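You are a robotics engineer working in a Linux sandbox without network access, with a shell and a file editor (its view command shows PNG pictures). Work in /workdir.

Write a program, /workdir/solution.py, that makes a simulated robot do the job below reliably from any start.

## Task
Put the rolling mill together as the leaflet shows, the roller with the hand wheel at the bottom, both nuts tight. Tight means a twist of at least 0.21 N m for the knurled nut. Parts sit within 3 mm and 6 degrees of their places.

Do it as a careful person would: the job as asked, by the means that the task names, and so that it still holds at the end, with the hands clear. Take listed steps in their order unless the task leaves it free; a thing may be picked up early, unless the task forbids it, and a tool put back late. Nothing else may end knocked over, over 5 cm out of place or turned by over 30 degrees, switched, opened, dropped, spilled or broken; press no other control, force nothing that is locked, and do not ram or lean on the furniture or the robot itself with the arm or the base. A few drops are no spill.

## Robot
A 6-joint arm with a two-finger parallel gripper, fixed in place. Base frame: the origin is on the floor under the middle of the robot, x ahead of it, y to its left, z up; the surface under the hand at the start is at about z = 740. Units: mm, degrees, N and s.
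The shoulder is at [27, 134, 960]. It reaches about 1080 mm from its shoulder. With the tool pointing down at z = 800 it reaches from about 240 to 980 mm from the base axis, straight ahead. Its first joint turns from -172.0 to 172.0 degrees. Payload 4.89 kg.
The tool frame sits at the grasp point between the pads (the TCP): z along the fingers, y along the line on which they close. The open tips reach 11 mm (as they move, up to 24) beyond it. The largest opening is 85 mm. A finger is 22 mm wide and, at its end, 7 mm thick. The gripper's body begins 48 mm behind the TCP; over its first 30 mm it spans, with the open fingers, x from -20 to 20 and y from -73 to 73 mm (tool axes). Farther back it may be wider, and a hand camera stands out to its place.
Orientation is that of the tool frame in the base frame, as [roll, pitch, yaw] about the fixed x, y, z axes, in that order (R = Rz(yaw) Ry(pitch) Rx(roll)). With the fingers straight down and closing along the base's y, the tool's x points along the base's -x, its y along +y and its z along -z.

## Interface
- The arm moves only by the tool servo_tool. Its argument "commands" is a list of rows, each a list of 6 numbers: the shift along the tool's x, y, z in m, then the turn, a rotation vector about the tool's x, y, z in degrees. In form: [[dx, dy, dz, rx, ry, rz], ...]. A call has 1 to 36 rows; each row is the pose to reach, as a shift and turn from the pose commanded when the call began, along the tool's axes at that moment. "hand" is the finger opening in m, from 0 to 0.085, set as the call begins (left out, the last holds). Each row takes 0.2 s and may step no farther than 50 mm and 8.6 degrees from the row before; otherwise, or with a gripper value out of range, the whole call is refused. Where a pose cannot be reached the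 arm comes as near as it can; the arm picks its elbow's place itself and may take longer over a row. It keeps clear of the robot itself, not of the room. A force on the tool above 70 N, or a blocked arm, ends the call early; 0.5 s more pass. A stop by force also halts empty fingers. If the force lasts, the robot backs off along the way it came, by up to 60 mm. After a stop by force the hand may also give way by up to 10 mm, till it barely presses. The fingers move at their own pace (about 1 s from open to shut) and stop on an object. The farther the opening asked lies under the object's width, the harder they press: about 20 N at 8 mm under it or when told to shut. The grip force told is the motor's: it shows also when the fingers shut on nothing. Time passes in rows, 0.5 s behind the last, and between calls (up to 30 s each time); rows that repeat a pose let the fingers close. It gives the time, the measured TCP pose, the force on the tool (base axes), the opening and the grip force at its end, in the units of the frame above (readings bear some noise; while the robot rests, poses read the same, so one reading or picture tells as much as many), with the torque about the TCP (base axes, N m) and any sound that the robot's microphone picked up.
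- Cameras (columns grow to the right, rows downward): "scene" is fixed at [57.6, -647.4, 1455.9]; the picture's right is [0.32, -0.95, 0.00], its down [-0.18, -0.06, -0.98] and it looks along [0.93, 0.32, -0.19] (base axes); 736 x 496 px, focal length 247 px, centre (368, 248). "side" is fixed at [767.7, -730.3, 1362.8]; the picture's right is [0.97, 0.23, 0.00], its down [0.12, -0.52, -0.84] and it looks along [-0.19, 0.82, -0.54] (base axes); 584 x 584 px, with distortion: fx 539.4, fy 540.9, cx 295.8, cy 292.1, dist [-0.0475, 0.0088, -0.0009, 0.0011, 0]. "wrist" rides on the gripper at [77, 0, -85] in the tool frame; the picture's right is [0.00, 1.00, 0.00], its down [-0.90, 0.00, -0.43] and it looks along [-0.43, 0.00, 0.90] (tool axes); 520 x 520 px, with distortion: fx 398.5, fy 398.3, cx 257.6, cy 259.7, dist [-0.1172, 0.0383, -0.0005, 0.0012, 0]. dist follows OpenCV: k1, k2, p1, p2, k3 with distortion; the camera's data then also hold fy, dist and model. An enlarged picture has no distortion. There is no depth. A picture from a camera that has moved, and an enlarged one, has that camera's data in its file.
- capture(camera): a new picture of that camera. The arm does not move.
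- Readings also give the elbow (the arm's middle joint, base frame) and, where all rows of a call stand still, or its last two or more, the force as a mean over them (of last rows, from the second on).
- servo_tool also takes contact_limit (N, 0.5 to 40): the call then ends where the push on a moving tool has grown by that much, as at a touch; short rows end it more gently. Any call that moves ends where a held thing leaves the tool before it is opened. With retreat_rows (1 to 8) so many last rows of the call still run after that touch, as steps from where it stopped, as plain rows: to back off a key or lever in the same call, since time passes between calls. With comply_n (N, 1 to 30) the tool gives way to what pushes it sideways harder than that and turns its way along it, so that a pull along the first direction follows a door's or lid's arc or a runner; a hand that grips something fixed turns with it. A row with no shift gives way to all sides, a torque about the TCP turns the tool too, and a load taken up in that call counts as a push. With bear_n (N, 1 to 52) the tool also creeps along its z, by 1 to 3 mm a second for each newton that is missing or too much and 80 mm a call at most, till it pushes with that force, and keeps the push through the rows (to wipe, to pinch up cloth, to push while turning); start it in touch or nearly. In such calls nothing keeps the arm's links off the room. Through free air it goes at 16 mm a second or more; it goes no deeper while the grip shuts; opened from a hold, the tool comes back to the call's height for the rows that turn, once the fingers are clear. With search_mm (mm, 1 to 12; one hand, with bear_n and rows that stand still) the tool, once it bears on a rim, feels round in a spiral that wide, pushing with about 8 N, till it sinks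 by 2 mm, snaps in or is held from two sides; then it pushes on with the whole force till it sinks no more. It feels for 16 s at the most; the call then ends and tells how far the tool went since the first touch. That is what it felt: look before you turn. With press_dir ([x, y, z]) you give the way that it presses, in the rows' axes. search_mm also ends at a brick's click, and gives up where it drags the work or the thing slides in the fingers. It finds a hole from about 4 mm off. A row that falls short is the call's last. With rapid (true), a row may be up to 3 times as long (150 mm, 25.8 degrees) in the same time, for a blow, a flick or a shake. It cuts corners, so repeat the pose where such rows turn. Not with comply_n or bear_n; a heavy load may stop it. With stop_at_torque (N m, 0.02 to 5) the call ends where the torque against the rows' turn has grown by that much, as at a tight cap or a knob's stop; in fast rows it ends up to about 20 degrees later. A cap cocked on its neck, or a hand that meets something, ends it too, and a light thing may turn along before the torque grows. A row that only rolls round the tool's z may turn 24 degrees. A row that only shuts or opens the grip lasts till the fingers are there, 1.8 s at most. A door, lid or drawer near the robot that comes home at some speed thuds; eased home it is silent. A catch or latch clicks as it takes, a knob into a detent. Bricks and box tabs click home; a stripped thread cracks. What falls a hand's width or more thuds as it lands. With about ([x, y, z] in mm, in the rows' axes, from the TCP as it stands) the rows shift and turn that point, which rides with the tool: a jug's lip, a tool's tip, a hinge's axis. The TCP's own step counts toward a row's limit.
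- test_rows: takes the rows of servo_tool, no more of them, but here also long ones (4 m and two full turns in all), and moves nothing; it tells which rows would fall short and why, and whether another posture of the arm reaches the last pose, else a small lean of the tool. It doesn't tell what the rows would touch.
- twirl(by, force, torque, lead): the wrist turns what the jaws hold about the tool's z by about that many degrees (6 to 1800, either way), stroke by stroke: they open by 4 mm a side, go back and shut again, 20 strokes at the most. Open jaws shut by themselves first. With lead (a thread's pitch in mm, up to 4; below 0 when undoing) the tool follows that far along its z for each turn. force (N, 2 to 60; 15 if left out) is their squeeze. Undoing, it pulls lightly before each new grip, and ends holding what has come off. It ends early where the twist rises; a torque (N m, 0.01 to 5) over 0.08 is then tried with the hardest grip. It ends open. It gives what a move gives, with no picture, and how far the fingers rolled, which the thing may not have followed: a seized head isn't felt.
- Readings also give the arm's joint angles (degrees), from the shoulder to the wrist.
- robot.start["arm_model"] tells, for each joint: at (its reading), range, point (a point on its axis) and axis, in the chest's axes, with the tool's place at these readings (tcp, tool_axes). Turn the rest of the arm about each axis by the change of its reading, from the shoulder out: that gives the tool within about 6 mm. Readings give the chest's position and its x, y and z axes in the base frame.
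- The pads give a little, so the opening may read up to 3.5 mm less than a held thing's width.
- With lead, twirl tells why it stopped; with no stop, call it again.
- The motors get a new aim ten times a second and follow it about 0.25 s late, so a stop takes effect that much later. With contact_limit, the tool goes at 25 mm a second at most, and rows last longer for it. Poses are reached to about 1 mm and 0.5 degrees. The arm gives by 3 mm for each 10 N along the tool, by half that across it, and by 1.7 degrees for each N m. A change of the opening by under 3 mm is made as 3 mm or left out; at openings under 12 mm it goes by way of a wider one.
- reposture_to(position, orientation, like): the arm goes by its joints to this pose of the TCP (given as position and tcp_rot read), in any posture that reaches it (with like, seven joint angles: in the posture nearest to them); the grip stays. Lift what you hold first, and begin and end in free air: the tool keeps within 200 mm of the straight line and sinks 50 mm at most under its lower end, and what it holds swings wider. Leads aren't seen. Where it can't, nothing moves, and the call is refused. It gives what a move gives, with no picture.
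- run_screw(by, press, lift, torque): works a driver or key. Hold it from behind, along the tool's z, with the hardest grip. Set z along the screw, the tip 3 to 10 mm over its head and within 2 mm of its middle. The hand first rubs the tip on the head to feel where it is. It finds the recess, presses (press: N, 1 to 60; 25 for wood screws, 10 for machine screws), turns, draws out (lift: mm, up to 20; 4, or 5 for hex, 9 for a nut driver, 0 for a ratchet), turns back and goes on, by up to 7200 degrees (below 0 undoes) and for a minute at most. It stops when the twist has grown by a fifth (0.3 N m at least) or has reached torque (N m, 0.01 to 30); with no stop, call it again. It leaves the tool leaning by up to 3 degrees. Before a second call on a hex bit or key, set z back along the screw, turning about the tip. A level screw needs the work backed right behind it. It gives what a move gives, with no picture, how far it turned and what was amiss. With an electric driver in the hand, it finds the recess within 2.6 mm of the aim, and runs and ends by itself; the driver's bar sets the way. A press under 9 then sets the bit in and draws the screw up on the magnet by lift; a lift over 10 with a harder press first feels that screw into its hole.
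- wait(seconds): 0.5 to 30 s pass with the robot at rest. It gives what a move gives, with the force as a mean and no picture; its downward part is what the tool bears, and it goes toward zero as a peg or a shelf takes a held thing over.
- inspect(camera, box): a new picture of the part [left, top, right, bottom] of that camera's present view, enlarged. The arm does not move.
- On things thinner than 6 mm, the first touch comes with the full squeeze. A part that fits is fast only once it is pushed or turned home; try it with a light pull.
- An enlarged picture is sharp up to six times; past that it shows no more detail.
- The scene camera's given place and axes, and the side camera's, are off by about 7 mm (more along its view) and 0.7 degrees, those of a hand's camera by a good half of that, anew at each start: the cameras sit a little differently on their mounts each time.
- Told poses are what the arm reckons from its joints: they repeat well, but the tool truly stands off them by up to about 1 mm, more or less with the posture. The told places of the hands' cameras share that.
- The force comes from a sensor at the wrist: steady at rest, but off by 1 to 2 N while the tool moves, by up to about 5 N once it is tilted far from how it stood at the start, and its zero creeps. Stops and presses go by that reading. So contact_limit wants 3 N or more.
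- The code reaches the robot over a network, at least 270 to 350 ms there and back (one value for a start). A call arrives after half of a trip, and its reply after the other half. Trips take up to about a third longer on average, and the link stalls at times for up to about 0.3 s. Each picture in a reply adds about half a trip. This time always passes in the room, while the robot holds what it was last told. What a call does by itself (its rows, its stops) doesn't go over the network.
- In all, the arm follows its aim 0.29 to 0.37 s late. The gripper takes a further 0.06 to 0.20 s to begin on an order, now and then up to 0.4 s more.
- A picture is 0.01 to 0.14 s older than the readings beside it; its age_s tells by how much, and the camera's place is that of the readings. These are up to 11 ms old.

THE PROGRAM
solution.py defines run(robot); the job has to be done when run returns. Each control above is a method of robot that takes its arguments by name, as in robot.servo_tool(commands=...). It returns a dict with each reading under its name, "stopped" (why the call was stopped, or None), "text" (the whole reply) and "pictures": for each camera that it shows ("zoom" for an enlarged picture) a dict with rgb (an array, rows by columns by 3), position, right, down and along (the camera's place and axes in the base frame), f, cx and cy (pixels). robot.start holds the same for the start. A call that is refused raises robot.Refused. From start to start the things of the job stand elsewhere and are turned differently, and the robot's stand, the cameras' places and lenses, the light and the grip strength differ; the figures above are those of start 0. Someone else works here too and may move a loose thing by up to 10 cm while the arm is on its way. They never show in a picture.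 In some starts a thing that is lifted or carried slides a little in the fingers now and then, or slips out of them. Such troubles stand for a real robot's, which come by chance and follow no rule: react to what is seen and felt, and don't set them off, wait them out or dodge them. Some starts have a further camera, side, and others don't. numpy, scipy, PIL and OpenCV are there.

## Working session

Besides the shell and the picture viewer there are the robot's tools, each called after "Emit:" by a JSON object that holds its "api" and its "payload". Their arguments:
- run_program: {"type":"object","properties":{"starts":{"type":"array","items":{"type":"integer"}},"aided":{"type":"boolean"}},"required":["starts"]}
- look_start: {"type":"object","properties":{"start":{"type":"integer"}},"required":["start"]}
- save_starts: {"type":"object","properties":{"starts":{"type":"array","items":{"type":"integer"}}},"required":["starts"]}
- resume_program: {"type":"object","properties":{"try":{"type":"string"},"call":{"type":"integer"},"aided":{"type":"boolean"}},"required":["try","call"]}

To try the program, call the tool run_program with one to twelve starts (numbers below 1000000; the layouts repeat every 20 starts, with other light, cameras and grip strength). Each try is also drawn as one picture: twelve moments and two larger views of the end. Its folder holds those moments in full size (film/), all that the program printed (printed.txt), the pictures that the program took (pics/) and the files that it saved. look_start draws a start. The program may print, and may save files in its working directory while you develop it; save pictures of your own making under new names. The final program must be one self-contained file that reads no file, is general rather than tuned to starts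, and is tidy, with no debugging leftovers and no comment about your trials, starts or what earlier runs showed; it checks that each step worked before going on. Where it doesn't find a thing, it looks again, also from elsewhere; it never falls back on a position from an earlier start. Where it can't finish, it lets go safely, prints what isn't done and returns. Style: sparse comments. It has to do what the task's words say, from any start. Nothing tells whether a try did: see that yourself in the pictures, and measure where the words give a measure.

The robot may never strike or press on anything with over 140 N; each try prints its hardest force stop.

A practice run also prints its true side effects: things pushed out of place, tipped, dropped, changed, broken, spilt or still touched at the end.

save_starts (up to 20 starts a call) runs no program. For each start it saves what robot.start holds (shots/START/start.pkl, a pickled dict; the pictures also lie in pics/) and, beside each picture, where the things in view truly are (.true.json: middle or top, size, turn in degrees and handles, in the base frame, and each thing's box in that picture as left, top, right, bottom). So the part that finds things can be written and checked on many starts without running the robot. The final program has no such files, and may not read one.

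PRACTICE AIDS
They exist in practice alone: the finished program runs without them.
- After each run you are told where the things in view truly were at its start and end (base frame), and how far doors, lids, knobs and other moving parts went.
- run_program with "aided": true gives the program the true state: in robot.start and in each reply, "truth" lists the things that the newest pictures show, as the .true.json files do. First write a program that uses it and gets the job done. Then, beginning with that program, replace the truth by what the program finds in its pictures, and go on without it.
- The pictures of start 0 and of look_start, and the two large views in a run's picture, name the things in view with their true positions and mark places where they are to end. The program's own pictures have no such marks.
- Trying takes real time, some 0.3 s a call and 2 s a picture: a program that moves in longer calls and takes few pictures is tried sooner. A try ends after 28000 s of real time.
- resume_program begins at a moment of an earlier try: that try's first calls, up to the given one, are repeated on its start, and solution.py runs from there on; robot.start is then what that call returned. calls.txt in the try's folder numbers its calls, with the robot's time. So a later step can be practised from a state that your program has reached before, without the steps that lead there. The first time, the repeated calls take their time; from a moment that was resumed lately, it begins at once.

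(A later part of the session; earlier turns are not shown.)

```bash
cd /workdir; mkdir -p tmp; python3 -c "
import pickle, json, numpy as np, cv2
for cam in ['wrist','side','scene']:
    ims=[]
    for s in range(20):
        d=pickle.load(open(f'shots/{s}/start.pkl','rb'))
        im=d['pictures'][cam]['rgb'][:,:,::-1] if cam in d['pictures'] else np.zeros((10,10,3),np.uint8)
        im=cv2.resize(im,(400,400) if cam!='scene' else (500,337),interpolation=cv2.INTER_AREA).copy()
        cv2.putText(im,str(s),(5,25),0,0.9,(0,255,255),2)
        ims.append(im)
    n=5 if cam!='scene' else 4
    cv2.imwrite(f'tmp/all_{cam}.png',np.vstack([np.hstack(ims[i:i+n]) for i in range(0,20,n)]))
for s in range(20):
    d=pickle.load(open(f'shots/{s}/start.pkl','rb'))
    print('=====',s,d['position'],d['tcp_rot'],d['joint angles'],d['chest position'], d['chest axes'][0],{k:(v['rgb'].shape[:2],v['f']) for k,v in d['pictures'].items()})
    seen={}
    for cam in d['pictures']:
        for t in json.load(open(f'shots/{s}/pics/000_{cam}.true.json'))['things']:
            seen[(t['name'],tuple(t['centre']))]=t
    for t in seen.values(): print('  ',t['name'],t['centre'],t['size'],t['yaw'],t['tilt'],t['foot_top_z'], [k for k in t if k not in ('name','centre','size','yaw','tilt','foot_top_z','box')] or '')
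" > tmp/truth.txt; head -c 28000 tmp/truth.txt
```

```text
===== 0 [383.3, 218.1, 1075.7] [180.0, 0.1, -180.0] [13.9, -16.8, 0.0, 114.0, 97.3, 90.0, 13.9] [0.1, 0.0, 960.1] [1.0, 0.0, 0.0] {'scene': ((496, 736), 246.6), 'wrist': ((520, 520), 398.5), 'side': ((584, 584), 539.4)}
   bronze saddle [555.0, -88.0, 758.0] [21.0, 32.0, 18.0] 17.0 0 [749.0, 767.0] 
   bronze saddle [723.0, 52.0, 758.0] [21.0, 32.0, 18.0] 114.0 0 [749.0, 767.0] 
   spring block [672.0, -206.0, 765.0] [21.0, 32.0, 33.0] -72.0 0 [749.0, 782.0] 
   spring block [909.0, 5.0, 756.0] [21.0, 32.0, 33.0] 149.0 0 [740.0, 773.0] 
   pressure block [686.0, -16.0, 759.0] [21.0, 32.0, 20.0] 0.0 0 [749.0, 769.0] 
   pressure block [789.0, 85.0, 750.0] [21.0, 32.0, 20.0] -86.0 90 [740.0, 761.0] 
   plain roller [505.0, 262.0, 780.0] [56.0, 56.0, 137.0] -136.0 90 [752.0, 808.0] 
   pattern roller [436.0, 210.0, 780.0] [31.0, 31.0, 114.0] -135.0 90 [764.0, 796.0] 
   mill yoke [390.0, 136.0, 764.0] [104.0, 54.0, 10.0] -45.0 0 [759.0, 769.0] 
   feed table [723.0, -168.0, 763.0] [60.0, 36.0, 8.0] -45.0 0 [759.0, 767.0] 
   knurled nut [611.0, -153.0, 756.0] [28.0, 28.0, 15.0] -60.0 0 [749.0, 764.0] 
   knurled nut [671.0, -117.0, 756.0] [28.0, 28.0, 15.0] -45.0 0 [749.0, 764.0] 
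   mill frame [599.0, 76.0, 808.0] [150.0, 112.0, 119.0] -45.0 0 [749.0, 868.0] 
   beige job board [574.0, 51.0, 760.0] [660.0, 300.0, 41.0] -45.0 0 [740.0, 781.0] 
===== 1 [505.6, 171.4, 1091.5] [-180.0, 0.1, -179.9] [4.8, -4.1, 0.0, 101.5, 97.4, 90.0, 4.7] [-0.1, -0.0, 959.9] [1.0, 0.0, 0.0] {'scene': ((496, 736), 303.4), 'wrist': ((520, 520), 398.5), 'side': ((584, 584), 616.7)}
   bronze saddle [797.0, -110.0, 758.0] [21.0, 32.0, 18.0] 50.0 0 [749.0, 767.0] 
   bronze saddle [677.0, 258.0, 749.0] [21.0, 32.0, 18.0] 63.0 0 [740.0, 758.0] 
   spring block [565.0, 32.0, 765.0] [21.0, 32.0, 33.0] -146.0 0 [749.0, 782.0] 
   spring block [864.0, 81.0, 750.0] [21.0, 32.0, 33.0] -174.0 90 [740.0, 761.0] 
   pressure block [606.0, -36.0, 759.0] [21.0, 32.0, 20.0] 46.0 0 [749.0, 769.0] 
   pressure block [820.0, -17.0, 759.0] [21.0, 32.0, 20.0] -173.0 0 [749.0, 769.0] 
   plain roller [505.0, 333.0, 780.0] [56.0, 56.0, 137.0] -136.0 90 [752.0, 808.0] 
   pattern roller [436.0, 281.0, 780.0] [31.0, 31.0, 114.0] -135.0 90 [764.0, 796.0] 
   mill yoke [390.0, 206.0, 764.0] [104.0, 54.0, 10.0] -45.0 0 [759.0, 769.0] 
   feed table [723.0, -98.0, 763.0] [60.0, 36.0, 8.0] -45.0 0 [759.0, 767.0] 
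   knurled nut [692.0, -31.0, 756.0] [28.0, 28.0, 15.0] -8.0 0 [749.0, 764.0] 
   knurled nut [695.0, -145.0, 756.0] [28.0, 28.0, 15.0] -85.0 0 [749.0, 764.0] 
   mill frame [599.0, 146.0, 808.0] [150.0, 112.0, 119.0] -45.0 0 [749.0, 868.0] 
   beige job board [574.0, 122.0, 760.0] [660.0, 300.0, 41.0] -45.0 0 [740.0, 781.0] 
   rolling mill leaflet [801.0, 324.0, 873.0] [420.0, 193.0, 265.0] -46.0 0 [740.0, 1005.0] 
===== 2 [561.1, 71.5, 1007.1] [-180.0, -0.1, -179.9] [-7.3, 2.8, 0.0, 107.4, 110.1, 90.0, -7.3] [-0.1, -0.1, 960.1] [1.0, 0.0004, 0.0] {'scene': ((496, 736), 331.0), 'wrist': ((520, 520), 398.5), 'side': ((584, 584), 739.1)}
   bronze saddle [524.0, -405.0, 757.0] [21.0, 32.0, 18.0] 24.0 27 [740.0, 773.0] 
   bronze saddle [736.0, -35.0, 758.0] [21.0, 32.0, 18.0] 161.0 0 [749.0, 767.0] 
   spring block [476.0, -287.0, 765.0] [21.0, 32.0, 33.0] -71.0 0 [749.0, 782.0] 
   spring block [734.0, -389.0, 765.0] [21.0, 32.0, 33.0] 166.0 0 [749.0, 782.0] 
   pressure block [524.0, -151.0, 759.0] [21.0, 32.0, 20.0] -5.0 0 [749.0, 769.0] 
   pressure block [758.0, -326.0, 755.0] [21.0, 32.0, 20.0] -63.0 16 [740.0, 770.0] 
   plain roller [692.0, 129.0, 780.0] [56.0, 56.0, 137.0] 179.0 90 [752.0, 808.0] 
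   pattern roller [607.0, 140.0, 780.0] [31.0, 31.0, 114.0] -180.0 90 [764.0, 796.0] 
   mill yoke [522.0, 120.0, 764.0] [104.0, 54.0, 10.0] -90.0 0 [759.0, 769.0] 
   feed table [542.0, -330.0, 763.0] [60.0, 36.0, 8.0] -90.0 0 [759.0, 767.0] 
   knurled nut [427.0, -185.0, 754.0] [28.0, 28.0, 15.0] -93.0 90 [736.0, 771.0] 
   knurled nut [455.0, -236.0, 756.0] [28.0, 28.0, 15.0] -163.0 0 [749.0, 764.0] 
   mill frame [627.0, -70.0, 808.0] [150.0, 112.0, 119.0] -90.0 0 [749.0, 868.0] 
   beige job board [592.0, -70.0, 760.0] [660.0, 300.0, 41.0] -90.0 0 [740.0, 781.0] 
   rolling mill leaflet [883.0, -48.0, 873.0] [420.0, 193.0, 265.0] -93.0 0 [740.0, 1005.0] 
===== 3 [375.9, -322.9, 1008.8] [180.0, 0.1, 179.9] [-62.9, -5.1, 0.0, 114.8, 109.8, 89.9, -62.8] [0.1, -0.1, 960.0] [1.0, 0.0, 0.0] {'scene': ((496, 736), 276.3), 'wrist': ((520, 520), 398.5), 'side': ((584, 584), 739.1)}
   bronze saddle [773.0, -204.0, 758.0] [21.0, 32.0, 18.0] 139.0 0 [749.0, 767.0] 
   bronze saddle [746.0, 64.0, 758.0] [21.0, 32.0, 18.0] 95.0 0 [749.0, 767.0] 
   spring block [740.0, -57.0, 765.0] [21.0, 32.0, 33.0] 57.0 0 [749.0, 782.0] 
   spring block [755.0, 163.0, 761.0] [21.0, 32.0, 33.0] 116.0 22 [740.0, 782.0] 
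   pressure block [537.0, 25.0, 759.0] [21.0, 32.0, 20.0] -125.0 0 [749.0, 769.0] 
   pressure block [834.0, -20.0, 759.0] [21.0, 32.0, 20.0] 92.0 0 [749.0, 769.0] 
   plain roller [540.0, 297.0, 780.0] [56.0, 56.0, 137.0] -136.0 90 [752.0, 808.0] 
   pattern roller [472.0, 245.0, 780.0] [31.0, 31.0, 114.0] -135.0 90 [764.0, 796.0] 
   mill yoke [426.0, 171.0, 764.0] [104.0, 54.0, 10.0] -45.0 0 [759.0, 769.0] 
   feed table [758.0, -133.0, 763.0] [60.0, 36.0, 8.0] -45.0 0 [759.0, 767.0] 
   knurled nut [598.0, -37.0, 756.0] [28.0, 28.0, 15.0] -173.0 0 [749.0, 764.0] 
   knurled nut [702.0, -186.0, 756.0] [28.0, 28.0, 15.0] 127.0 0 [749.0, 764.0] 
===== 4 [372.7, 314.6, 1087.0] [-180.0, 0.0, -180.0] [27.6, -8.9, 0.0, 106.4, 97.4, 90.0, 27.6] [-0.1, 0.1, 959.9] [1.0, 0.0, 0.0] {'scene': ((496, 736), 246.6), 'wrist': ((520, 520), 398.5), 'side': ((584, 584), 739.1)}
   bronze saddle [523.0, 67.0, 758.0] [21.0, 32.0, 18.0] 178.0 0 [749.0, 767.0] 
   bronze saddle [684.0, 239.0, 755.0] [21.0, 32.0, 18.0] 167.0 19 [740.0, 770.0] 
   spring block [486.0, -55.0, 750.0] [21.0, 32.0, 33.0] -31.0 90 [740.0, 761.0] 
   spring block [849.0, 7.0, 765.0] [21.0, 32.0, 33.0] 105.0 0 [749.0, 782.0] 
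   pressure block [795.0, -121.0, 759.0] [21.0, 32.0, 20.0] -59.0 0 [749.0, 769.0] 
   pressure block [718.0, 151.0, 759.0] [21.0, 32.0, 20.0] -141.0 0 [749.0, 769.0] 
   plain roller [505.0, 333.0, 780.0] [56.0, 56.0, 137.0] -136.0 90 [752.0, 808.0] 
   pattern roller [436.0, 281.0, 780.0] [31.0, 31.0, 114.0] -135.0 90 [764.0, 796.0] 
   mill yoke [390.0, 206.0, 764.0] [104.0, 54.0, 10.0] -45.0 0 [759.0, 769.0] 
   feed table [723.0, -98.0, 763.0] [60.0, 36.0, 8.0] -45.0 0 [759.0, 767.0] 
   knurled nut [658.0, -57.0, 756.0] [28.0, 28.0, 15.0] 5.0 0 [749.0, 764.0] 
   knurled nut [653.0, -151.0, 756.0] [28.0, 28.0, 15.0] 173.0 0 [749.0, 764.0] 
   mill frame [599.0, 146.0, 808.0] [150.0, 112.0, 119.0] -45.0 0 [749.0, 868.0] 
   beige job board [574.0, 122.0, 760.0] [660.0, 300.0, 41.0] -45.0 0 [740.0, 781.0] 
===== 5 [439.0, -209.9, 1079.3] [-179.8, 0.0, -179.9] [-46.9, -10.3, 0.0, 108.7, 98.5, 90.2, -46.9] [0.1, 0.3, 960.0] [1.0, 0.0, 0.0] {'scene': ((496, 736), 285.1), 'wrist': ((520, 520), 398.5), 'side': ((584, 584), 739.1)}
   bronze saddle [950.0, -189.0, 756.0] [21.0, 32.0, 18.0] 76.0 25 [740.0, 773.0] 
   bronze saddle [809.0, -4.0, 758.0] [21.0, 32.0, 18.0] 116.0 0 [749.0, 767.0] 
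   spring block [581.0, -91.0, 765.0] [21.0, 32.0, 33.0] 90.0 0 [749.0, 782.0] 
   spring block [884.0, -1.0, 765.0] [21.0, 32.0, 33.0] -141.0 0 [749.0, 782.0] 
   pressure block [718.0, -103.0, 759.0] [21.0, 32.0, 20.0] -124.0 0 [749.0, 769.0] 
   pressure block [871.0, 49.0, 755.0] [21.0, 32.0, 20.0] -35.0 22 [740.0, 770.0] 
   plain roller [611.0, 227.0, 780.0] [56.0, 56.0, 137.0] -136.0 90 [752.0, 808.0] 
   pattern roller [542.0, 175.0, 780.0] [31.0, 31.0, 114.0] -135.0 90 [764.0, 796.0] 
   mill yoke [496.0, 100.0, 764.0] [104.0, 54.0, 10.0] -45.0 0 [759.0, 769.0] 
   feed table [829.0, -204.0, 763.0] [60.0, 36.0, 8.0] -45.0 0 [759.0, 767.0] 
   knurled nut [728.0, -173.0, 756.0] [28.0, 28.0, 15.0] 165.0 0 [749.0, 764.0] 
   knurled nut [746.0, -250.0, 756.0] [28.0, 28.0, 15.0] 41.0 0 [749.0, 764.0] 
===== 6 [560.4, 12.0, 1047.9] [-180.0, -0.1, 180.0] [-14.2, 0.3, 0.0, 103.7, 103.9, 90.0, -14.2] [-0.1, -0.1, 959.9] [1.0, 0.0, 0.0] {'scene': ((496, 736), 282.7), 'wrist': ((520, 520), 398.5), 'side': ((584, 584), 583.2)}
   bronze saddle [663.0, -91.0, 758.0] [21.0, 32.0, 18.0] 81.0 0 [749.0, 767.0] 
   bronze saddle [1044.0, -51.0, 755.0] [21.0, 32.0, 18.0] 178.0 20 [740.0, 770.0] 
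   spring block [882.0, -277.0, 765.0] [21.0, 32.0, 33.0] 142.0 0 [749.0, 782.0] 
   spring block [917.0, 35.0, 765.0] [21.0, 32.0, 33.0] -95.0 0 [749.0, 782.0] 
   pressure block [790.0, -175.0, 759.0] [21.0, 32.0, 20.0] 40.0 0 [749.0, 769.0] 
   pressure block [933.0, -45.0, 759.0] [21.0, 32.0, 20.0] -56.0 0 [749.0, 769.0] 
   plain roller [681.0, 227.0, 780.0] [56.0, 56.0, 137.0] -136.0 90 [752.0, 808.0] 
   pattern roller [613.0, 175.0, 780.0] [31.0, 31.0, 114.0] -135.0 90 [764.0, 796.0] 
   mill yoke [567.0, 100.0, 764.0] [104.0, 54.0, 10.0] -45.0 0 [759.0, 769.0] 
   feed table [899.0, -204.0, 763.0] [60.0, 36.0, 8.0] -45.0 0 [759.0, 767.0] 
   knurled nut [842.0, -93.0, 756.0] [28.0, 28.0, 15.0] 40.0 0 [749.0, 764.0] 
   knurled nut [844.0, -251.0, 756.0] [28.0, 28.0, 15.0] 57.0 0 [749.0, 764.0] 
   mill frame [776.0, 40.0, 808.0] [150.0, 112.0, 119.0] -45.0 0 [749.0, 868.0] 
   beige job board [751.0, 16.0, 760.0] [660.0, 300.0, 41.0] -45.0 0 [740.0, 781.0] 
===== 7 [354.7, -515.1, 1053.3] [180.0, 0.0, 180.0] [-73.3, 12.8, 0.0, 88.8, 101.6, 90.0, -73.3] [0.1, 0.1, 960.0] [1.0, 0.0, 0.0] {'scene': ((496, 736), 332.4), 'wrist': ((520, 520), 398.5), 'side': ((584, 584), 731.1)}
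   bronze saddle [294.0, -487.0, 758.0] [21.0, 32.0, 18.0] 61.0 0 [749.0, 767.0] 
   bronze saddle [616.0, -666.0, 750.0] [21.0, 32.0, 18.0] 18.0 90 [740.0, 761.0] 
   spring block [334.0, -610.0, 765.0] [21.0, 32.0, 33.0] 89.0 0 [749.0, 782.0] 
   spring block [615.0, -601.0, 756.0] [21.0, 32.0, 33.0] -80.0 0 [740.0, 773.0] 
   pressure block [310.0, -804.0, 759.0] [21.0, 32.0, 20.0] 120.0 0 [749.0, 769.0] 
   pressure block [666.0, -767.0, 750.0] [21.0, 32.0, 20.0] 131.0 0 [740.0, 760.0] 
   plain roller [542.0, -322.0, 780.0] [56.0, 56.0, 137.0] 179.0 90 [752.0, 808.0] 
   pattern roller [457.0, -310.0, 780.0] [31.0, 31.0, 114.0] -180.0 90 [764.0, 796.0] 
   mill yoke [372.0, -330.0, 764.0] [104.0, 54.0, 10.0] -90.0 0 [759.0, 769.0] 
   feed table [392.0, -780.0, 763.0] [60.0, 36.0, 8.0] -90.0 0 [759.0, 767.0] 
   knurled nut [365.0, -662.0, 756.0] [28.0, 28.0, 15.0] -45.0 0 [749.0, 764.0] 
   knurled nut [336.0, -732.0, 756.0] [28.0, 28.0, 15.0] -102.0 0 [749.0, 764.0] 
   mill frame [477.0, -520.0, 808.0] [150.0, 112.0, 119.0] -90.0 0 [749.0, 868.0] 
   beige job board [442.0, -520.0, 760.0] [660.0, 300.0, 41.0] -90.0 0 [740.0, 781.0] 
   rolling mill leaflet [742.0, -520.0, 873.0] [420.0, 193.0, 265.0] -90.0 0 [740.0, 1005.0] 
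===== 8 [429.6, 428.5, 1089.3] [-180.0, 0.0, -180.0] [35.5, 8.2, 0.0, 89.0, 97.2, 90.0, 35.5] [-0.2, 0.2, 960.0] [1.0, 0.0, 0.0] {'scene': ((496, 736), 340.6), 'wrist': ((520, 520), 398.5), 'side': ((584, 584), 567.3)}
   bronze saddle [535.0, 81.0, 758.0] [21.0, 32.0, 18.0] 117.0 0 [749.0, 767.0] 
   bronze saddle [994.0, -76.0, 755.0] [21.0, 32.0, 18.0] -65.0 24 [740.0, 769.0] 
   spring block [663.0, -175.0, 765.0] [21.0, 32.0, 33.0] -8.0 0 [749.0, 782.0] 
   spring block [870.0, 61.0, 756.0] [21.0, 32.0, 33.0] 27.0 0 [740.0, 773.0] 
   pressure block [858.0, -149.0, 759.0] [21.0, 32.0, 20.0] 7.0 0 [749.0, 769.0] 
   pressure block [764.0, 142.0, 759.0] [21.0, 32.0, 20.0] 87.0 0 [749.0, 769.0] 
   plain roller [575.0, 262.0, 780.0] [56.0, 56.0, 137.0] -136.0 90 [752.0, 808.0] 
   pattern roller [507.0, 210.0, 780.0] [31.0, 31.0, 114.0] -135.0 90 [764.0, 796.0] 
   mill yoke [461.0, 136.0, 764.0] [104.0, 54.0, 10.0] -45.0 0 [759.0, 769.0] 
   feed table [793.0, -168.0, 763.0] [60.0, 36.0, 8.0] -45.0 0 [759.0, 767.0] 
   knurled nut [667.0, -90.0, 756.0] [28.0, 28.0, 15.0] 156.0 0 [749.0, 764.0] 
   knurled nut [736.0, -132.0, 756.0] [28.0, 28.0, 15.0] -67.0 0 [749.0, 764.0] 
===== 9 [417.8, -208.9, 1070.1] [-179.9, -0.1, 180.0] [-49.1, -12.9, 0.0, 112.0, 99.1, 90.2, -49.0] [-0.0, 0.0, 960.2] [1.0, 0.0, 0.0] {'scene': ((496, 736), 382.2), 'wrist': ((520, 520), 398.5), 'side': ((584, 584), 610.1)}
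   bronze saddle [611.0, -88.0, 758.0] [21.0, 32.0, 18.0] -69.0 0 [749.0, 767.0] 
   bronze saddle [868.0, -99.0, 758.0] [21.0, 32.0, 18.0] -102.0 0 [749.0, 767.0] 
   spring block [798.0, -332.0, 765.0] [21.0, 32.0, 33.0] 133.0 0 [749.0, 782.0] 
   spring block [707.0, 113.0, 765.0] [21.0, 32.0, 33.0] -83.0 0 [749.0, 782.0] 
   pressure block [762.0, -295.0, 759.0] [21.0, 32.0, 20.0] -14.0 0 [749.0, 769.0] 
   pressure block [961.0, -185.0, 755.0] [21.0, 32.0, 20.0] 78.0 22 [740.0, 770.0] 
   plain roller [575.0, 191.0, 780.0] [56.0, 56.0, 137.0] -136.0 90 [752.0, 808.0] 
   pattern roller [507.0, 139.0, 780.0] [31.0, 31.0, 114.0] -135.0 90 [764.0, 796.0] 
   mill yoke [461.0, 65.0, 764.0] [104.0, 54.0, 10.0] -45.0 0 [759.0, 769.0] 
   feed table [793.0, -239.0, 763.0] [60.0, 36.0, 8.0] -45.0 0 [759.0, 767.0] 
   knurled nut [721.0, -169.0, 756.0] [28.0, 28.0, 15.0] 136.0 0 [749.0, 764.0] 
   knurled nut [661.0, -260.0, 752.0] [28.0, 28.0, 15.0] 165.0 41 [733.0, 770.0] 
   beige job board [645.0, -20.0, 760.0] [660.0, 300.0, 41.0] -45.0 0 [740.0, 781.0] 
   mill frame [670.0, 5.0, 808.0] [150.0, 112.0, 119.0] -45.0 0 [749.0, 868.0] 
===== 10 [384.7, 453.8, 1062.4] [180.0, 0.0, -180.0] [40.5, 7.7, 0.0, 93.5, 101.2, 90.0, 40.5] [-0.0, 0.0, 959.9] [1.0, 0.0, 0.0] {'scene': ((496, 736), 291.8), 'wrist': ((520, 520), 398.5), 'side': ((584, 584), 578.0)}
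   bronze saddle [565.0, 95.0, 758.0] [21.0, 32.0, 18.0] -8.0 0 [749.0, 767.0] 
   bronze saddle [871.0, 141.0, 749.0] [21.0, 32.0, 18.0] -140.0 0 [740.0, 758.0] 
   spring block [687.0, -16.0, 765.0] [21.0, 32.0, 33.0] -136.0 0 [749.0, 782.0] 
   spring block [800.0, 201.0, 761.0] [21.0, 32.0, 33.0] -15.0 18 [740.0, 783.0] 
   pressure block [713.0, -165.0, 755.0] [21.0, 32.0, 20.0] -40.0 22 [740.0, 770.0] 
   pressure block [757.0, 264.0, 750.0] [21.0, 32.0, 20.0] -100.0 90 [740.0, 761.0] 
   plain roller [611.0, 297.0, 780.0] [56.0, 56.0, 137.0] -136.0 90 [752.0, 808.0] 
   pattern roller [542.0, 245.0, 780.0] [31.0, 31.0, 114.0] -135.0 90 [764.0, 796.0] 
   mill yoke [496.0, 171.0, 764.0] [104.0, 54.0, 10.0] -45.0 0 [759.0, 769.0] 
   feed table [829.0, -133.0, 763.0] [60.0, 36.0, 8.0] -45.0 0 [759.0, 767.0] 
   knurled nut [646.0, -101.0, 753.0] [28.0, 28.0, 15.0] -37.0 53 [735.0, 771.0] 
   knurled nut [758.0, -37.0, 756.0] [28.0, 28.0, 15.0] -80.0 0 [749.0, 764.0] 
===== 11 [347.5, 285.1, 1074.0] [180.0, 0.2, -179.8] [25.5, -14.5, 0.0, 112.7, 98.3, 90.1, 25.3] [0.1, -0.1, 960.0] [1.0, 0.0, 0.0] {'scene': ((496, 736), 343.6), 'wrist': ((520, 520), 398.5), 'side': ((584, 584), 582.1)}
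   bronze saddle [681.0, -59.0, 758.0] [21.0, 32.0, 18.0] 139.0 0 [749.0, 767.0] 
   bronze saddle [1030.0, -191.0, 753.0] [21.0, 32.0, 18.0] 152.0 32 [740.0, 766.0] 
   spring block [743.0, -265.0, 761.0] [21.0, 32.0, 33.0] 123.0 22 [740.0, 782.0] 
   spring block [935.0, 20.0, 750.0] [21.0, 32.0, 33.0] 128.0 90 [740.0, 761.0] 
   pressure block [729.0, -217.0, 759.0] [21.0, 32.0, 20.0] 99.0 0 [749.0, 769.0] 
   pressure block [827.0, 111.0, 750.0] [21.0, 32.0, 20.0] 69.0 0 [740.0, 760.0] 
   plain roller [646.0, 191.0, 780.0] [56.0, 56.0, 137.0] -136.0 90 [752.0, 808.0] 
   pattern roller [578.0, 139.0, 780.0] [31.0, 31.0, 114.0] -135.0 90 [764.0, 796.0] 
   mill yoke [532.0, 65.0, 764.0] [104.0, 54.0, 10.0] -45.0 0 [759.0, 769.0] 
   feed table [864.0, -239.0, 763.0] [60.0, 36.0, 8.0] -45.0 0 [759.0, 767.0] 
   knurled nut [784.0, -151.0, 756.0] [28.0, 28.0, 15.0] -150.0 0 [749.0, 764.0] 
   knurled nut [781.0, -307.0, 753.0] [28.0, 28.0, 15.0] 23.0 51 [735.0, 771.0] 
===== 12 [444.2, -268.4, 1090.7] [180.0, 0.0, -180.0] [-51.6, -5.4, 0.0, 102.7, 97.4, 90.0, -51.6] [-0.0, 0.1, 959.9] [1.0, 0.0, 0.0] {'scene': ((496, 736), 322.9), 'wrist': ((520, 520), 398.5), 'side': ((584, 584), 547.2)}
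   bronze saddle [703.0, -170.0, 758.0] [21.0, 32.0, 18.0] -57.0 0 [749.0, 767.0] 
   bronze saddle [1060.0, -45.0, 749.0] [21.0, 32.0, 18.0] 142.0 0 [740.0, 758.0] 
   spring block [890.0, -301.0, 765.0] [21.0, 32.0, 33.0] 13.0 0 [749.0, 782.0] 
   spring block [926.0, -37.0, 765.0] [21.0, 32.0, 33.0] 96.0 0 [749.0, 782.0] 
   pressure block [725.0, -110.0, 759.0] [21.0, 32.0, 20.0] 21.0 0 [749.0, 769.0] 
   pressure block [884.0, 55.0, 750.0] [21.0, 32.0, 20.0] -106.0 0 [740.0, 760.0] 
   plain roller [646.0, 191.0, 780.0] [56.0, 56.0, 137.0] -136.0 90 [752.0, 808.0] 
   pattern roller [578.0, 139.0, 780.0] [31.0, 31.0, 114.0] -135.0 90 [764.0, 796.0] 
   mill yoke [532.0, 65.0, 764.0] [104.0, 54.0, 10.0] -45.0 0 [759.0, 769.0] 
   feed table [864.0, -239.0, 763.0] [60.0, 36.0, 8.0] -45.0 0 [759.0, 767.0] 
   knurled nut [729.0, -257.0, 752.0] [28.0, 28.0, 15.0] 171.0 41 [733.0, 770.0] 
   knurled nut [817.0, -312.0, 756.0] [28.0, 28.0, 15.0] 73.0 0 [749.0, 764.0] 
===== 13 [443.9, 304.1, 1062.9] [-180.0, 0.0, 180.0] [22.5, -1.7, 0.0, 103.5, 101.8, 89.9, 22.5] [-0.1, 0.1, 960.1] [1.0, 0.0, 0.0] {'scene': ((496, 736), 284.9), 'wrist': ((520, 520), 398.5), 'side': ((584, 584), 739.1)}
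   bronze saddle [563.0, -23.0, 758.0] [21.0, 32.0, 18.0] 149.0 0 [749.0, 767.0] 
   bronze saddle [749.0, 122.0, 749.0] [21.0, 32.0, 18.0] 132.0 0 [740.0, 758.0] 
   spring block [518.0, -4.0, 765.0] [21.0, 32.0, 33.0] 17.0 0 [749.0, 782.0] 
   spring block [853.0, 15.0, 756.0] [21.0, 32.0, 33.0] 24.0 0 [740.0, 773.0] 
   pressure block [683.0, -165.0, 759.0] [21.0, 32.0, 20.0] 168.0 0 [749.0, 769.0] 
   pressure block [1010.0, -77.0, 750.0] [21.0, 32.0, 20.0] 136.0 0 [740.0, 760.0] 
   plain roller [540.0, 227.0, 780.0] [56.0, 56.0, 137.0] -136.0 90 [752.0, 808.0] 
   pattern roller [472.0, 175.0, 780.0] [31.0, 31.0, 114.0] -135.0 90 [764.0, 796.0] 
   mill yoke [426.0, 100.0, 764.0] [104.0, 54.0, 10.0] -45.0 0 [759.0, 769.0] 
   feed table [758.0, -204.0, 763.0] [60.0, 36.0, 8.0] -45.0 0 [759.0, 767.0] 
   knurled nut [547.0, -78.0, 756.0] [28.0, 28.0, 15.0] -40.0 0 [749.0, 764.0] 
   knurled nut [623.0, -189.0, 756.0] [28.0, 28.0, 15.0] -163.0 0 [749.0, 764.0] 
   mill frame [634.0, 40.0, 808.0] [150.0, 112.0, 119.0] -45.0 0 [749.0, 868.0] 
===== 14 [352.3, 311.2, 1017.2] [-179.9, 0.0, -180.0] [28.5, -9.1, 0.0, 117.0, 107.8, 90.0, 28.5] [0.1, -0.1, 959.9] [1.0, 0.0, 0.0] {'scene': ((496, 736), 324.6), 'wrist': ((520, 520), 398.5), 'side': ((584, 584), 582.4)}
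   bronze saddle [694.0, -164.0, 758.0] [21.0, 32.0, 18.0] 157.0 0 [749.0, 767.0] 
   bronze saddle [921.0, 6.0, 753.0] [21.0, 32.0, 18.0] -122.0 30 [740.0, 766.0] 
   spring block [776.0, -140.0, 765.0] [21.0, 32.0, 33.0] 157.0 0 [749.0, 782.0] 
   spring block [836.0, -34.0, 765.0] [21.0, 32.0, 33.0] -151.0 0 [749.0, 782.0] 
   pressure block [909.0, -171.0, 759.0] [21.0, 32.0, 20.0] -176.0 0 [749.0, 769.0] 
   pressure block [1021.0, -85.0, 750.0] [21.0, 32.0, 20.0] -93.0 90 [740.0, 761.0] 
   plain roller [611.0, 227.0, 780.0] [56.0, 56.0, 137.0] -136.0 90 [752.0, 808.0] 
   pattern roller [542.0, 175.0, 780.0] [31.0, 31.0, 114.0] -135.0 90 [764.0, 796.0] 
   mill yoke [496.0, 100.0, 764.0] [104.0, 54.0, 10.0] -45.0 0 [759.0, 769.0] 
   feed table [829.0, -204.0, 763.0] [60.0, 36.0, 8.0] -45.0 0 [759.0, 767.0] 
   knurled nut [621.0, -124.0, 756.0] [28.0, 28.0, 15.0] 64.0 0 [749.0, 764.0] 
   knurled nut [727.0, -206.0, 756.0] [28.0, 28.0, 15.0] 26.0 0 [749.0, 764.0] 
===== 15 [565.1, 58.1, 1077.2] [180.0, 0.0, 180.0] [-8.7, 0.5, 0.0, 99.1, 99.7, 89.9, -8.7] [-0.0, 0.1, 960.1] [1.0, 0.0, 0.0] {'scene': ((496, 736), 282.8), 'wrist': ((520, 520), 398.5), 'side': ((584, 584), 591.3)}
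   bronze saddle [632.0, -129.0, 758.0] [21.0, 32.0, 18.0] -32.0 0 [749.0, 767.0] 
   bronze saddle [851.0, 27.0, 758.0] [21.0, 32.0, 18.0] -98.0 0 [749.0, 767.0] 
   spring block [581.0, 37.0, 765.0] [21.0, 32.0, 33.0] 8.0 0 [749.0, 782.0] 
   spring block [928.0, 7.0, 756.0] [21.0, 32.0, 33.0] -57.0 0 [740.0, 773.0] 
   pressure block [822.0, -272.0, 759.0] [21.0, 32.0, 20.0] -102.0 0 [749.0, 769.0] 
   pressure block [902.0, -71.0, 759.0] [21.0, 32.0, 20.0] -157.0 0 [749.0, 769.0] 
   plain roller [611.0, 227.0, 780.0] [56.0, 56.0, 137.0] -136.0 90 [752.0, 808.0] 
   pattern roller [542.0, 175.0, 780.0] [31.0, 31.0, 114.0] -135.0 90 [764.0, 796.0] 
   mill yoke [496.0, 100.0, 764.0] [104.0, 54.0, 10.0] -45.0 0 [759.0, 769.0] 
   feed table [829.0, -204.0, 763.0] [60.0, 36.0, 8.0] -45.0 0 [759.0, 767.0] 
   knurled nut [664.0, -190.0, 753.0] [28.0, 28.0, 15.0] -11.0 51 [733.0, 773.0] 
   knurled nut [699.0, -231.0, 751.0] [28.0, 28.0, 15.0] 126.0 35 [734.0, 767.0] 
   mill frame [705.0, 40.0, 808.0] [150.0, 112.0, 119.0] -45.0 0 [749.0, 868.0] 
   beige job board [680.0, 16.0, 760.0] [660.0, 300.0, 41.0] -45.0 0 [740.0, 781.0] 
   rolling mill leaflet [895.0, 226.0, 873.0] [420.0, 193.0, 265.0] -44.0 0 [740.0, 1005.0] 
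===== 16 [506.6, 108.7, 1070.2] [-179.9, -0.1, 179.9] [-3.2, -6.2, 0.0, 106.5, 100.2, 90.1, -3.2] [-0.0, -0.3, 959.9] [1.0, 0.0, 0.0] {'scene': ((496, 736), 349.4), 'wrist': ((520, 520), 398.5), 'side': ((584, 584), 643.2)}
   bronze saddle [614.0, -1.0, 758.0] [21.0, 32.0, 18.0] 68.0 0 [749.0, 767.0] 
   bronze saddle [910.0, -21.0, 755.0] [21.0, 32.0, 18.0] 80.0 21 [740.0, 771.0] 
   spring block [765.0, -201.0, 750.0] [21.0, 32.0, 33.0] 15.0 90 [740.0, 761.0] 
   spring block [852.0, -68.0, 761.0] [21.0, 32.0, 33.0] 46.0 22 [740.0, 782.0] 
   pressure block [786.0, -81.0, 759.0] [21.0, 32.0, 20.0] -4.0 0 [749.0, 769.0] 
   pressure block [815.0, 139.0, 750.0] [21.0, 32.0, 20.0] -111.0 0 [740.0, 760.0] 
   plain roller [505.0, 333.0, 780.0] [56.0, 56.0, 137.0] -136.0 90 [752.0, 808.0] 
   pattern roller [436.0, 281.0, 780.0] [31.0, 31.0, 114.0] -135.0 90 [764.0, 796.0] 
   mill yoke [390.0, 206.0, 764.0] [104.0, 54.0, 10.0] -45.0 0 [759.0, 769.0] 
   feed table [723.0, -98.0, 763.0] [60.0, 36.0, 8.0] -45.0 0 [759.0, 767.0] 
   knurled nut [533.0, 30.0, 756.0] [28.0, 28.0, 15.0] -141.0 0 [749.0, 764.0] 
   knurled nut [646.0, 37.0, 756.0] [28.0, 28.0, 15.0] 56.0 0 [749.0, 764.0] 
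   mill frame [599.0, 146.0, 808.0] [150.0, 112.0, 119.0] -45.0 0 [749.0, 868.0] 
   beige job board [574.0, 122.0, 760.0] [660.0, 300.0, 41.0] -45.0 0 [740.0, 781.0] 
   rolling mill leaflet [712.0, 398.0, 873.0] [420.0, 193.0, 265.0] -50.0 0 [740.0, 1005.0] 
===== 17 [436.8, -227.5, 1013.5] [180.0, 0.0, 180.0] [-48.8, -7.0, 0.0, 115.8, 108.8, 90.0, -48.8] [-0.0, 0.2, 960.0] [1.0, 0.0, 0.0] {'scene': ((496, 736), 297.3), 'wrist': ((520, 520), 398.5), 'side': ((584, 584), 589.8)}
   bronze saddle [624.0, -95.0, 758.0] [21.0, 32.0, 18.0] 55.0 0 [749.0, 767.0] 
   bronze saddle [916.0, -121.0, 758.0] [21.0, 32.0, 18.0] -171.0 0 [749.0, 767.0] 
   spring block [803.0, -244.0, 765.0] [21.0, 32.0, 33.0] 24.0 0 [749.0, 782.0] 
   spring block [981.0, -86.0, 765.0] [21.0, 32.0, 33.0] 112.0 0 [749.0, 782.0] 
   pressure block [716.0, -178.0, 759.0] [21.0, 32.0, 20.0] 74.0 0 [749.0, 769.0] 
   pressure block [977.0, -149.0, 759.0] [21.0, 32.0, 20.0] 149.0 0 [749.0, 769.0] 
   plain roller [611.0, 227.0, 780.0] [56.0, 56.0, 137.0] -136.0 90 [752.0, 808.0] 
   pattern roller [542.0, 175.0, 780.0] [31.0, 31.0, 114.0] -135.0 90 [764.0, 796.0] 
   mill yoke [496.0, 100.0, 764.0] [104.0, 54.0, 10.0] -45.0 0 [759.0, 769.0] 
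   feed table [829.0, -204.0, 763.0] [60.0, 36.0, 8.0] -45.0 0 [759.0, 767.0] 
   knurled nut [733.0, -108.0, 756.0] [28.0, 28.0, 15.0] -45.0 0 [749.0, 764.0] 
   knurled nut [811.0, -120.0, 756.0] [28.0, 28.0, 15.0] 24.0 0 [749.0, 764.0] 
   beige job board [680.0, 16.0, 760.0] [660.0, 300.0, 41.0] -45.0 0 [740.0, 781.0] 
===== 18 [474.3, -329.6, 1076.2] [180.0, 0.0, 180.0] [-53.1, 3.5, 0.0, 96.2, 99.7, 90.0, -53.1] [-0.1, 0.1, 960.0] [1.0, 0.0, 0.0] {'scene': ((496, 736), 326.7), 'wrist': ((520, 520), 398.5), 'side': ((584, 584), 563.1)}
   bronze saddle [582.0, -185.0, 755.0] [21.0, 32.0, 18.0] 90.0 19 [740.0, 769.0] 
   bronze saddle [915.0, -65.0, 755.0] [21.0, 32.0, 18.0] 82.0 22 [740.0, 770.0] 
   spring block [818.0, -334.0, 765.0] [21.0, 32.0, 33.0] -169.0 0 [749.0, 782.0] 
   spring block [918.0, -160.0, 765.0] [21.0, 32.0, 33.0] 64.0 0 [749.0, 782.0] 
   pressure block [907.0, -280.0, 759.0] [21.0, 32.0, 20.0] 140.0 0 [749.0, 769.0] 
   pressure block [992.0, -138.0, 755.0] [21.0, 32.0, 20.0] -71.0 22 [740.0, 770.0] 
   plain roller [611.0, 156.0, 780.0] [56.0, 56.0, 137.0] -136.0 90 [752.0, 808.0] 
   pattern roller [542.0, 104.0, 780.0] [31.0, 31.0, 114.0] -135.0 90 [764.0, 796.0] 
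   mill yoke [496.0, 30.0, 764.0] [104.0, 54.0, 10.0] -45.0 0 [759.0, 769.0] 
   feed table [829.0, -274.0, 763.0] [60.0, 36.0, 8.0] -45.0 0 [759.0, 767.0] 
   knurled nut [682.0, -250.0, 756.0] [28.0, 28.0, 15.0] -179.0 0 [749.0, 764.0] 
   knurled nut [725.0, -282.0, 756.0] [28.0, 28.0, 15.0] -69.0 0 [749.0, 764.0] 
===== 19 [430.0, -162.3, 1010.4] [-179.9, 0.1, -180.0] [-43.1, -12.5, 0.0, 120.8, 108.4, 90.0, -43.1] [-0.1, 0.0, 960.0] [1.0, 0.0, 0.0] {'scene': ((496, 736), 311.4), 'wrist': ((520, 520), 398.5), 'side': ((584, 584), 597.3)}
   bronze saddle [475.0, 140.0, 758.0] [21.0, 32.0, 18.0] -43.0 0 [749.0, 767.0] 
   bronze saddle [735.0, 153.0, 758.0] [21.0, 32.0, 18.0] 139.0 0 [749.0, 767.0] 
   spring block [790.0, -103.0, 765.0] [21.0, 32.0, 33.0] 34.0 0 [749.0, 782.0] 
   spring block [761.0, 100.0, 765.0] [21.0, 32.0, 33.0] 127.0 0 [749.0, 782.0] 
   pressure block [509.0, 21.0, 759.0] [21.0, 32.0, 20.0] -33.0 0 [749.0, 769.0] 
   pressure block [945.0, 118.0, 750.0] [21.0, 32.0, 20.0] -63.0 0 [740.0, 760.0] 
   plain roller [505.0, 333.0, 780.0] [56.0, 56.0, 137.0] -136.0 90 [752.0, 808.0] 
   pattern roller [436.0, 281.0, 780.0] [31.0, 31.0, 114.0] -135.0 90 [764.0, 796.0] 
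   mill yoke [390.0, 206.0, 764.0] [104.0, 54.0, 10.0] -45.0 0 [759.0, 769.0] 
   feed table [723.0, -98.0, 763.0] [60.0, 36.0, 8.0] -45.0 0 [759.0, 767.0] 
   knurled nut [580.0, -69.0, 756.0] [28.0, 28.0, 15.0] -50.0 0 [749.0, 764.0] 
   knurled nut [665.0, -165.0, 756.0] [28.0, 28.0, 15.0] 3.0 0 [749.0, 764.0] 
   beige job board [574.0, 122.0, 760.0] [660.0, 300.0, 41.0] -45.0 0 [740.0, 781.0] 
   mill frame [599.0, 146.0, 808.0] [150.0, 112.0, 119.0] -45.0 0 [749.0, 868.0] 
```

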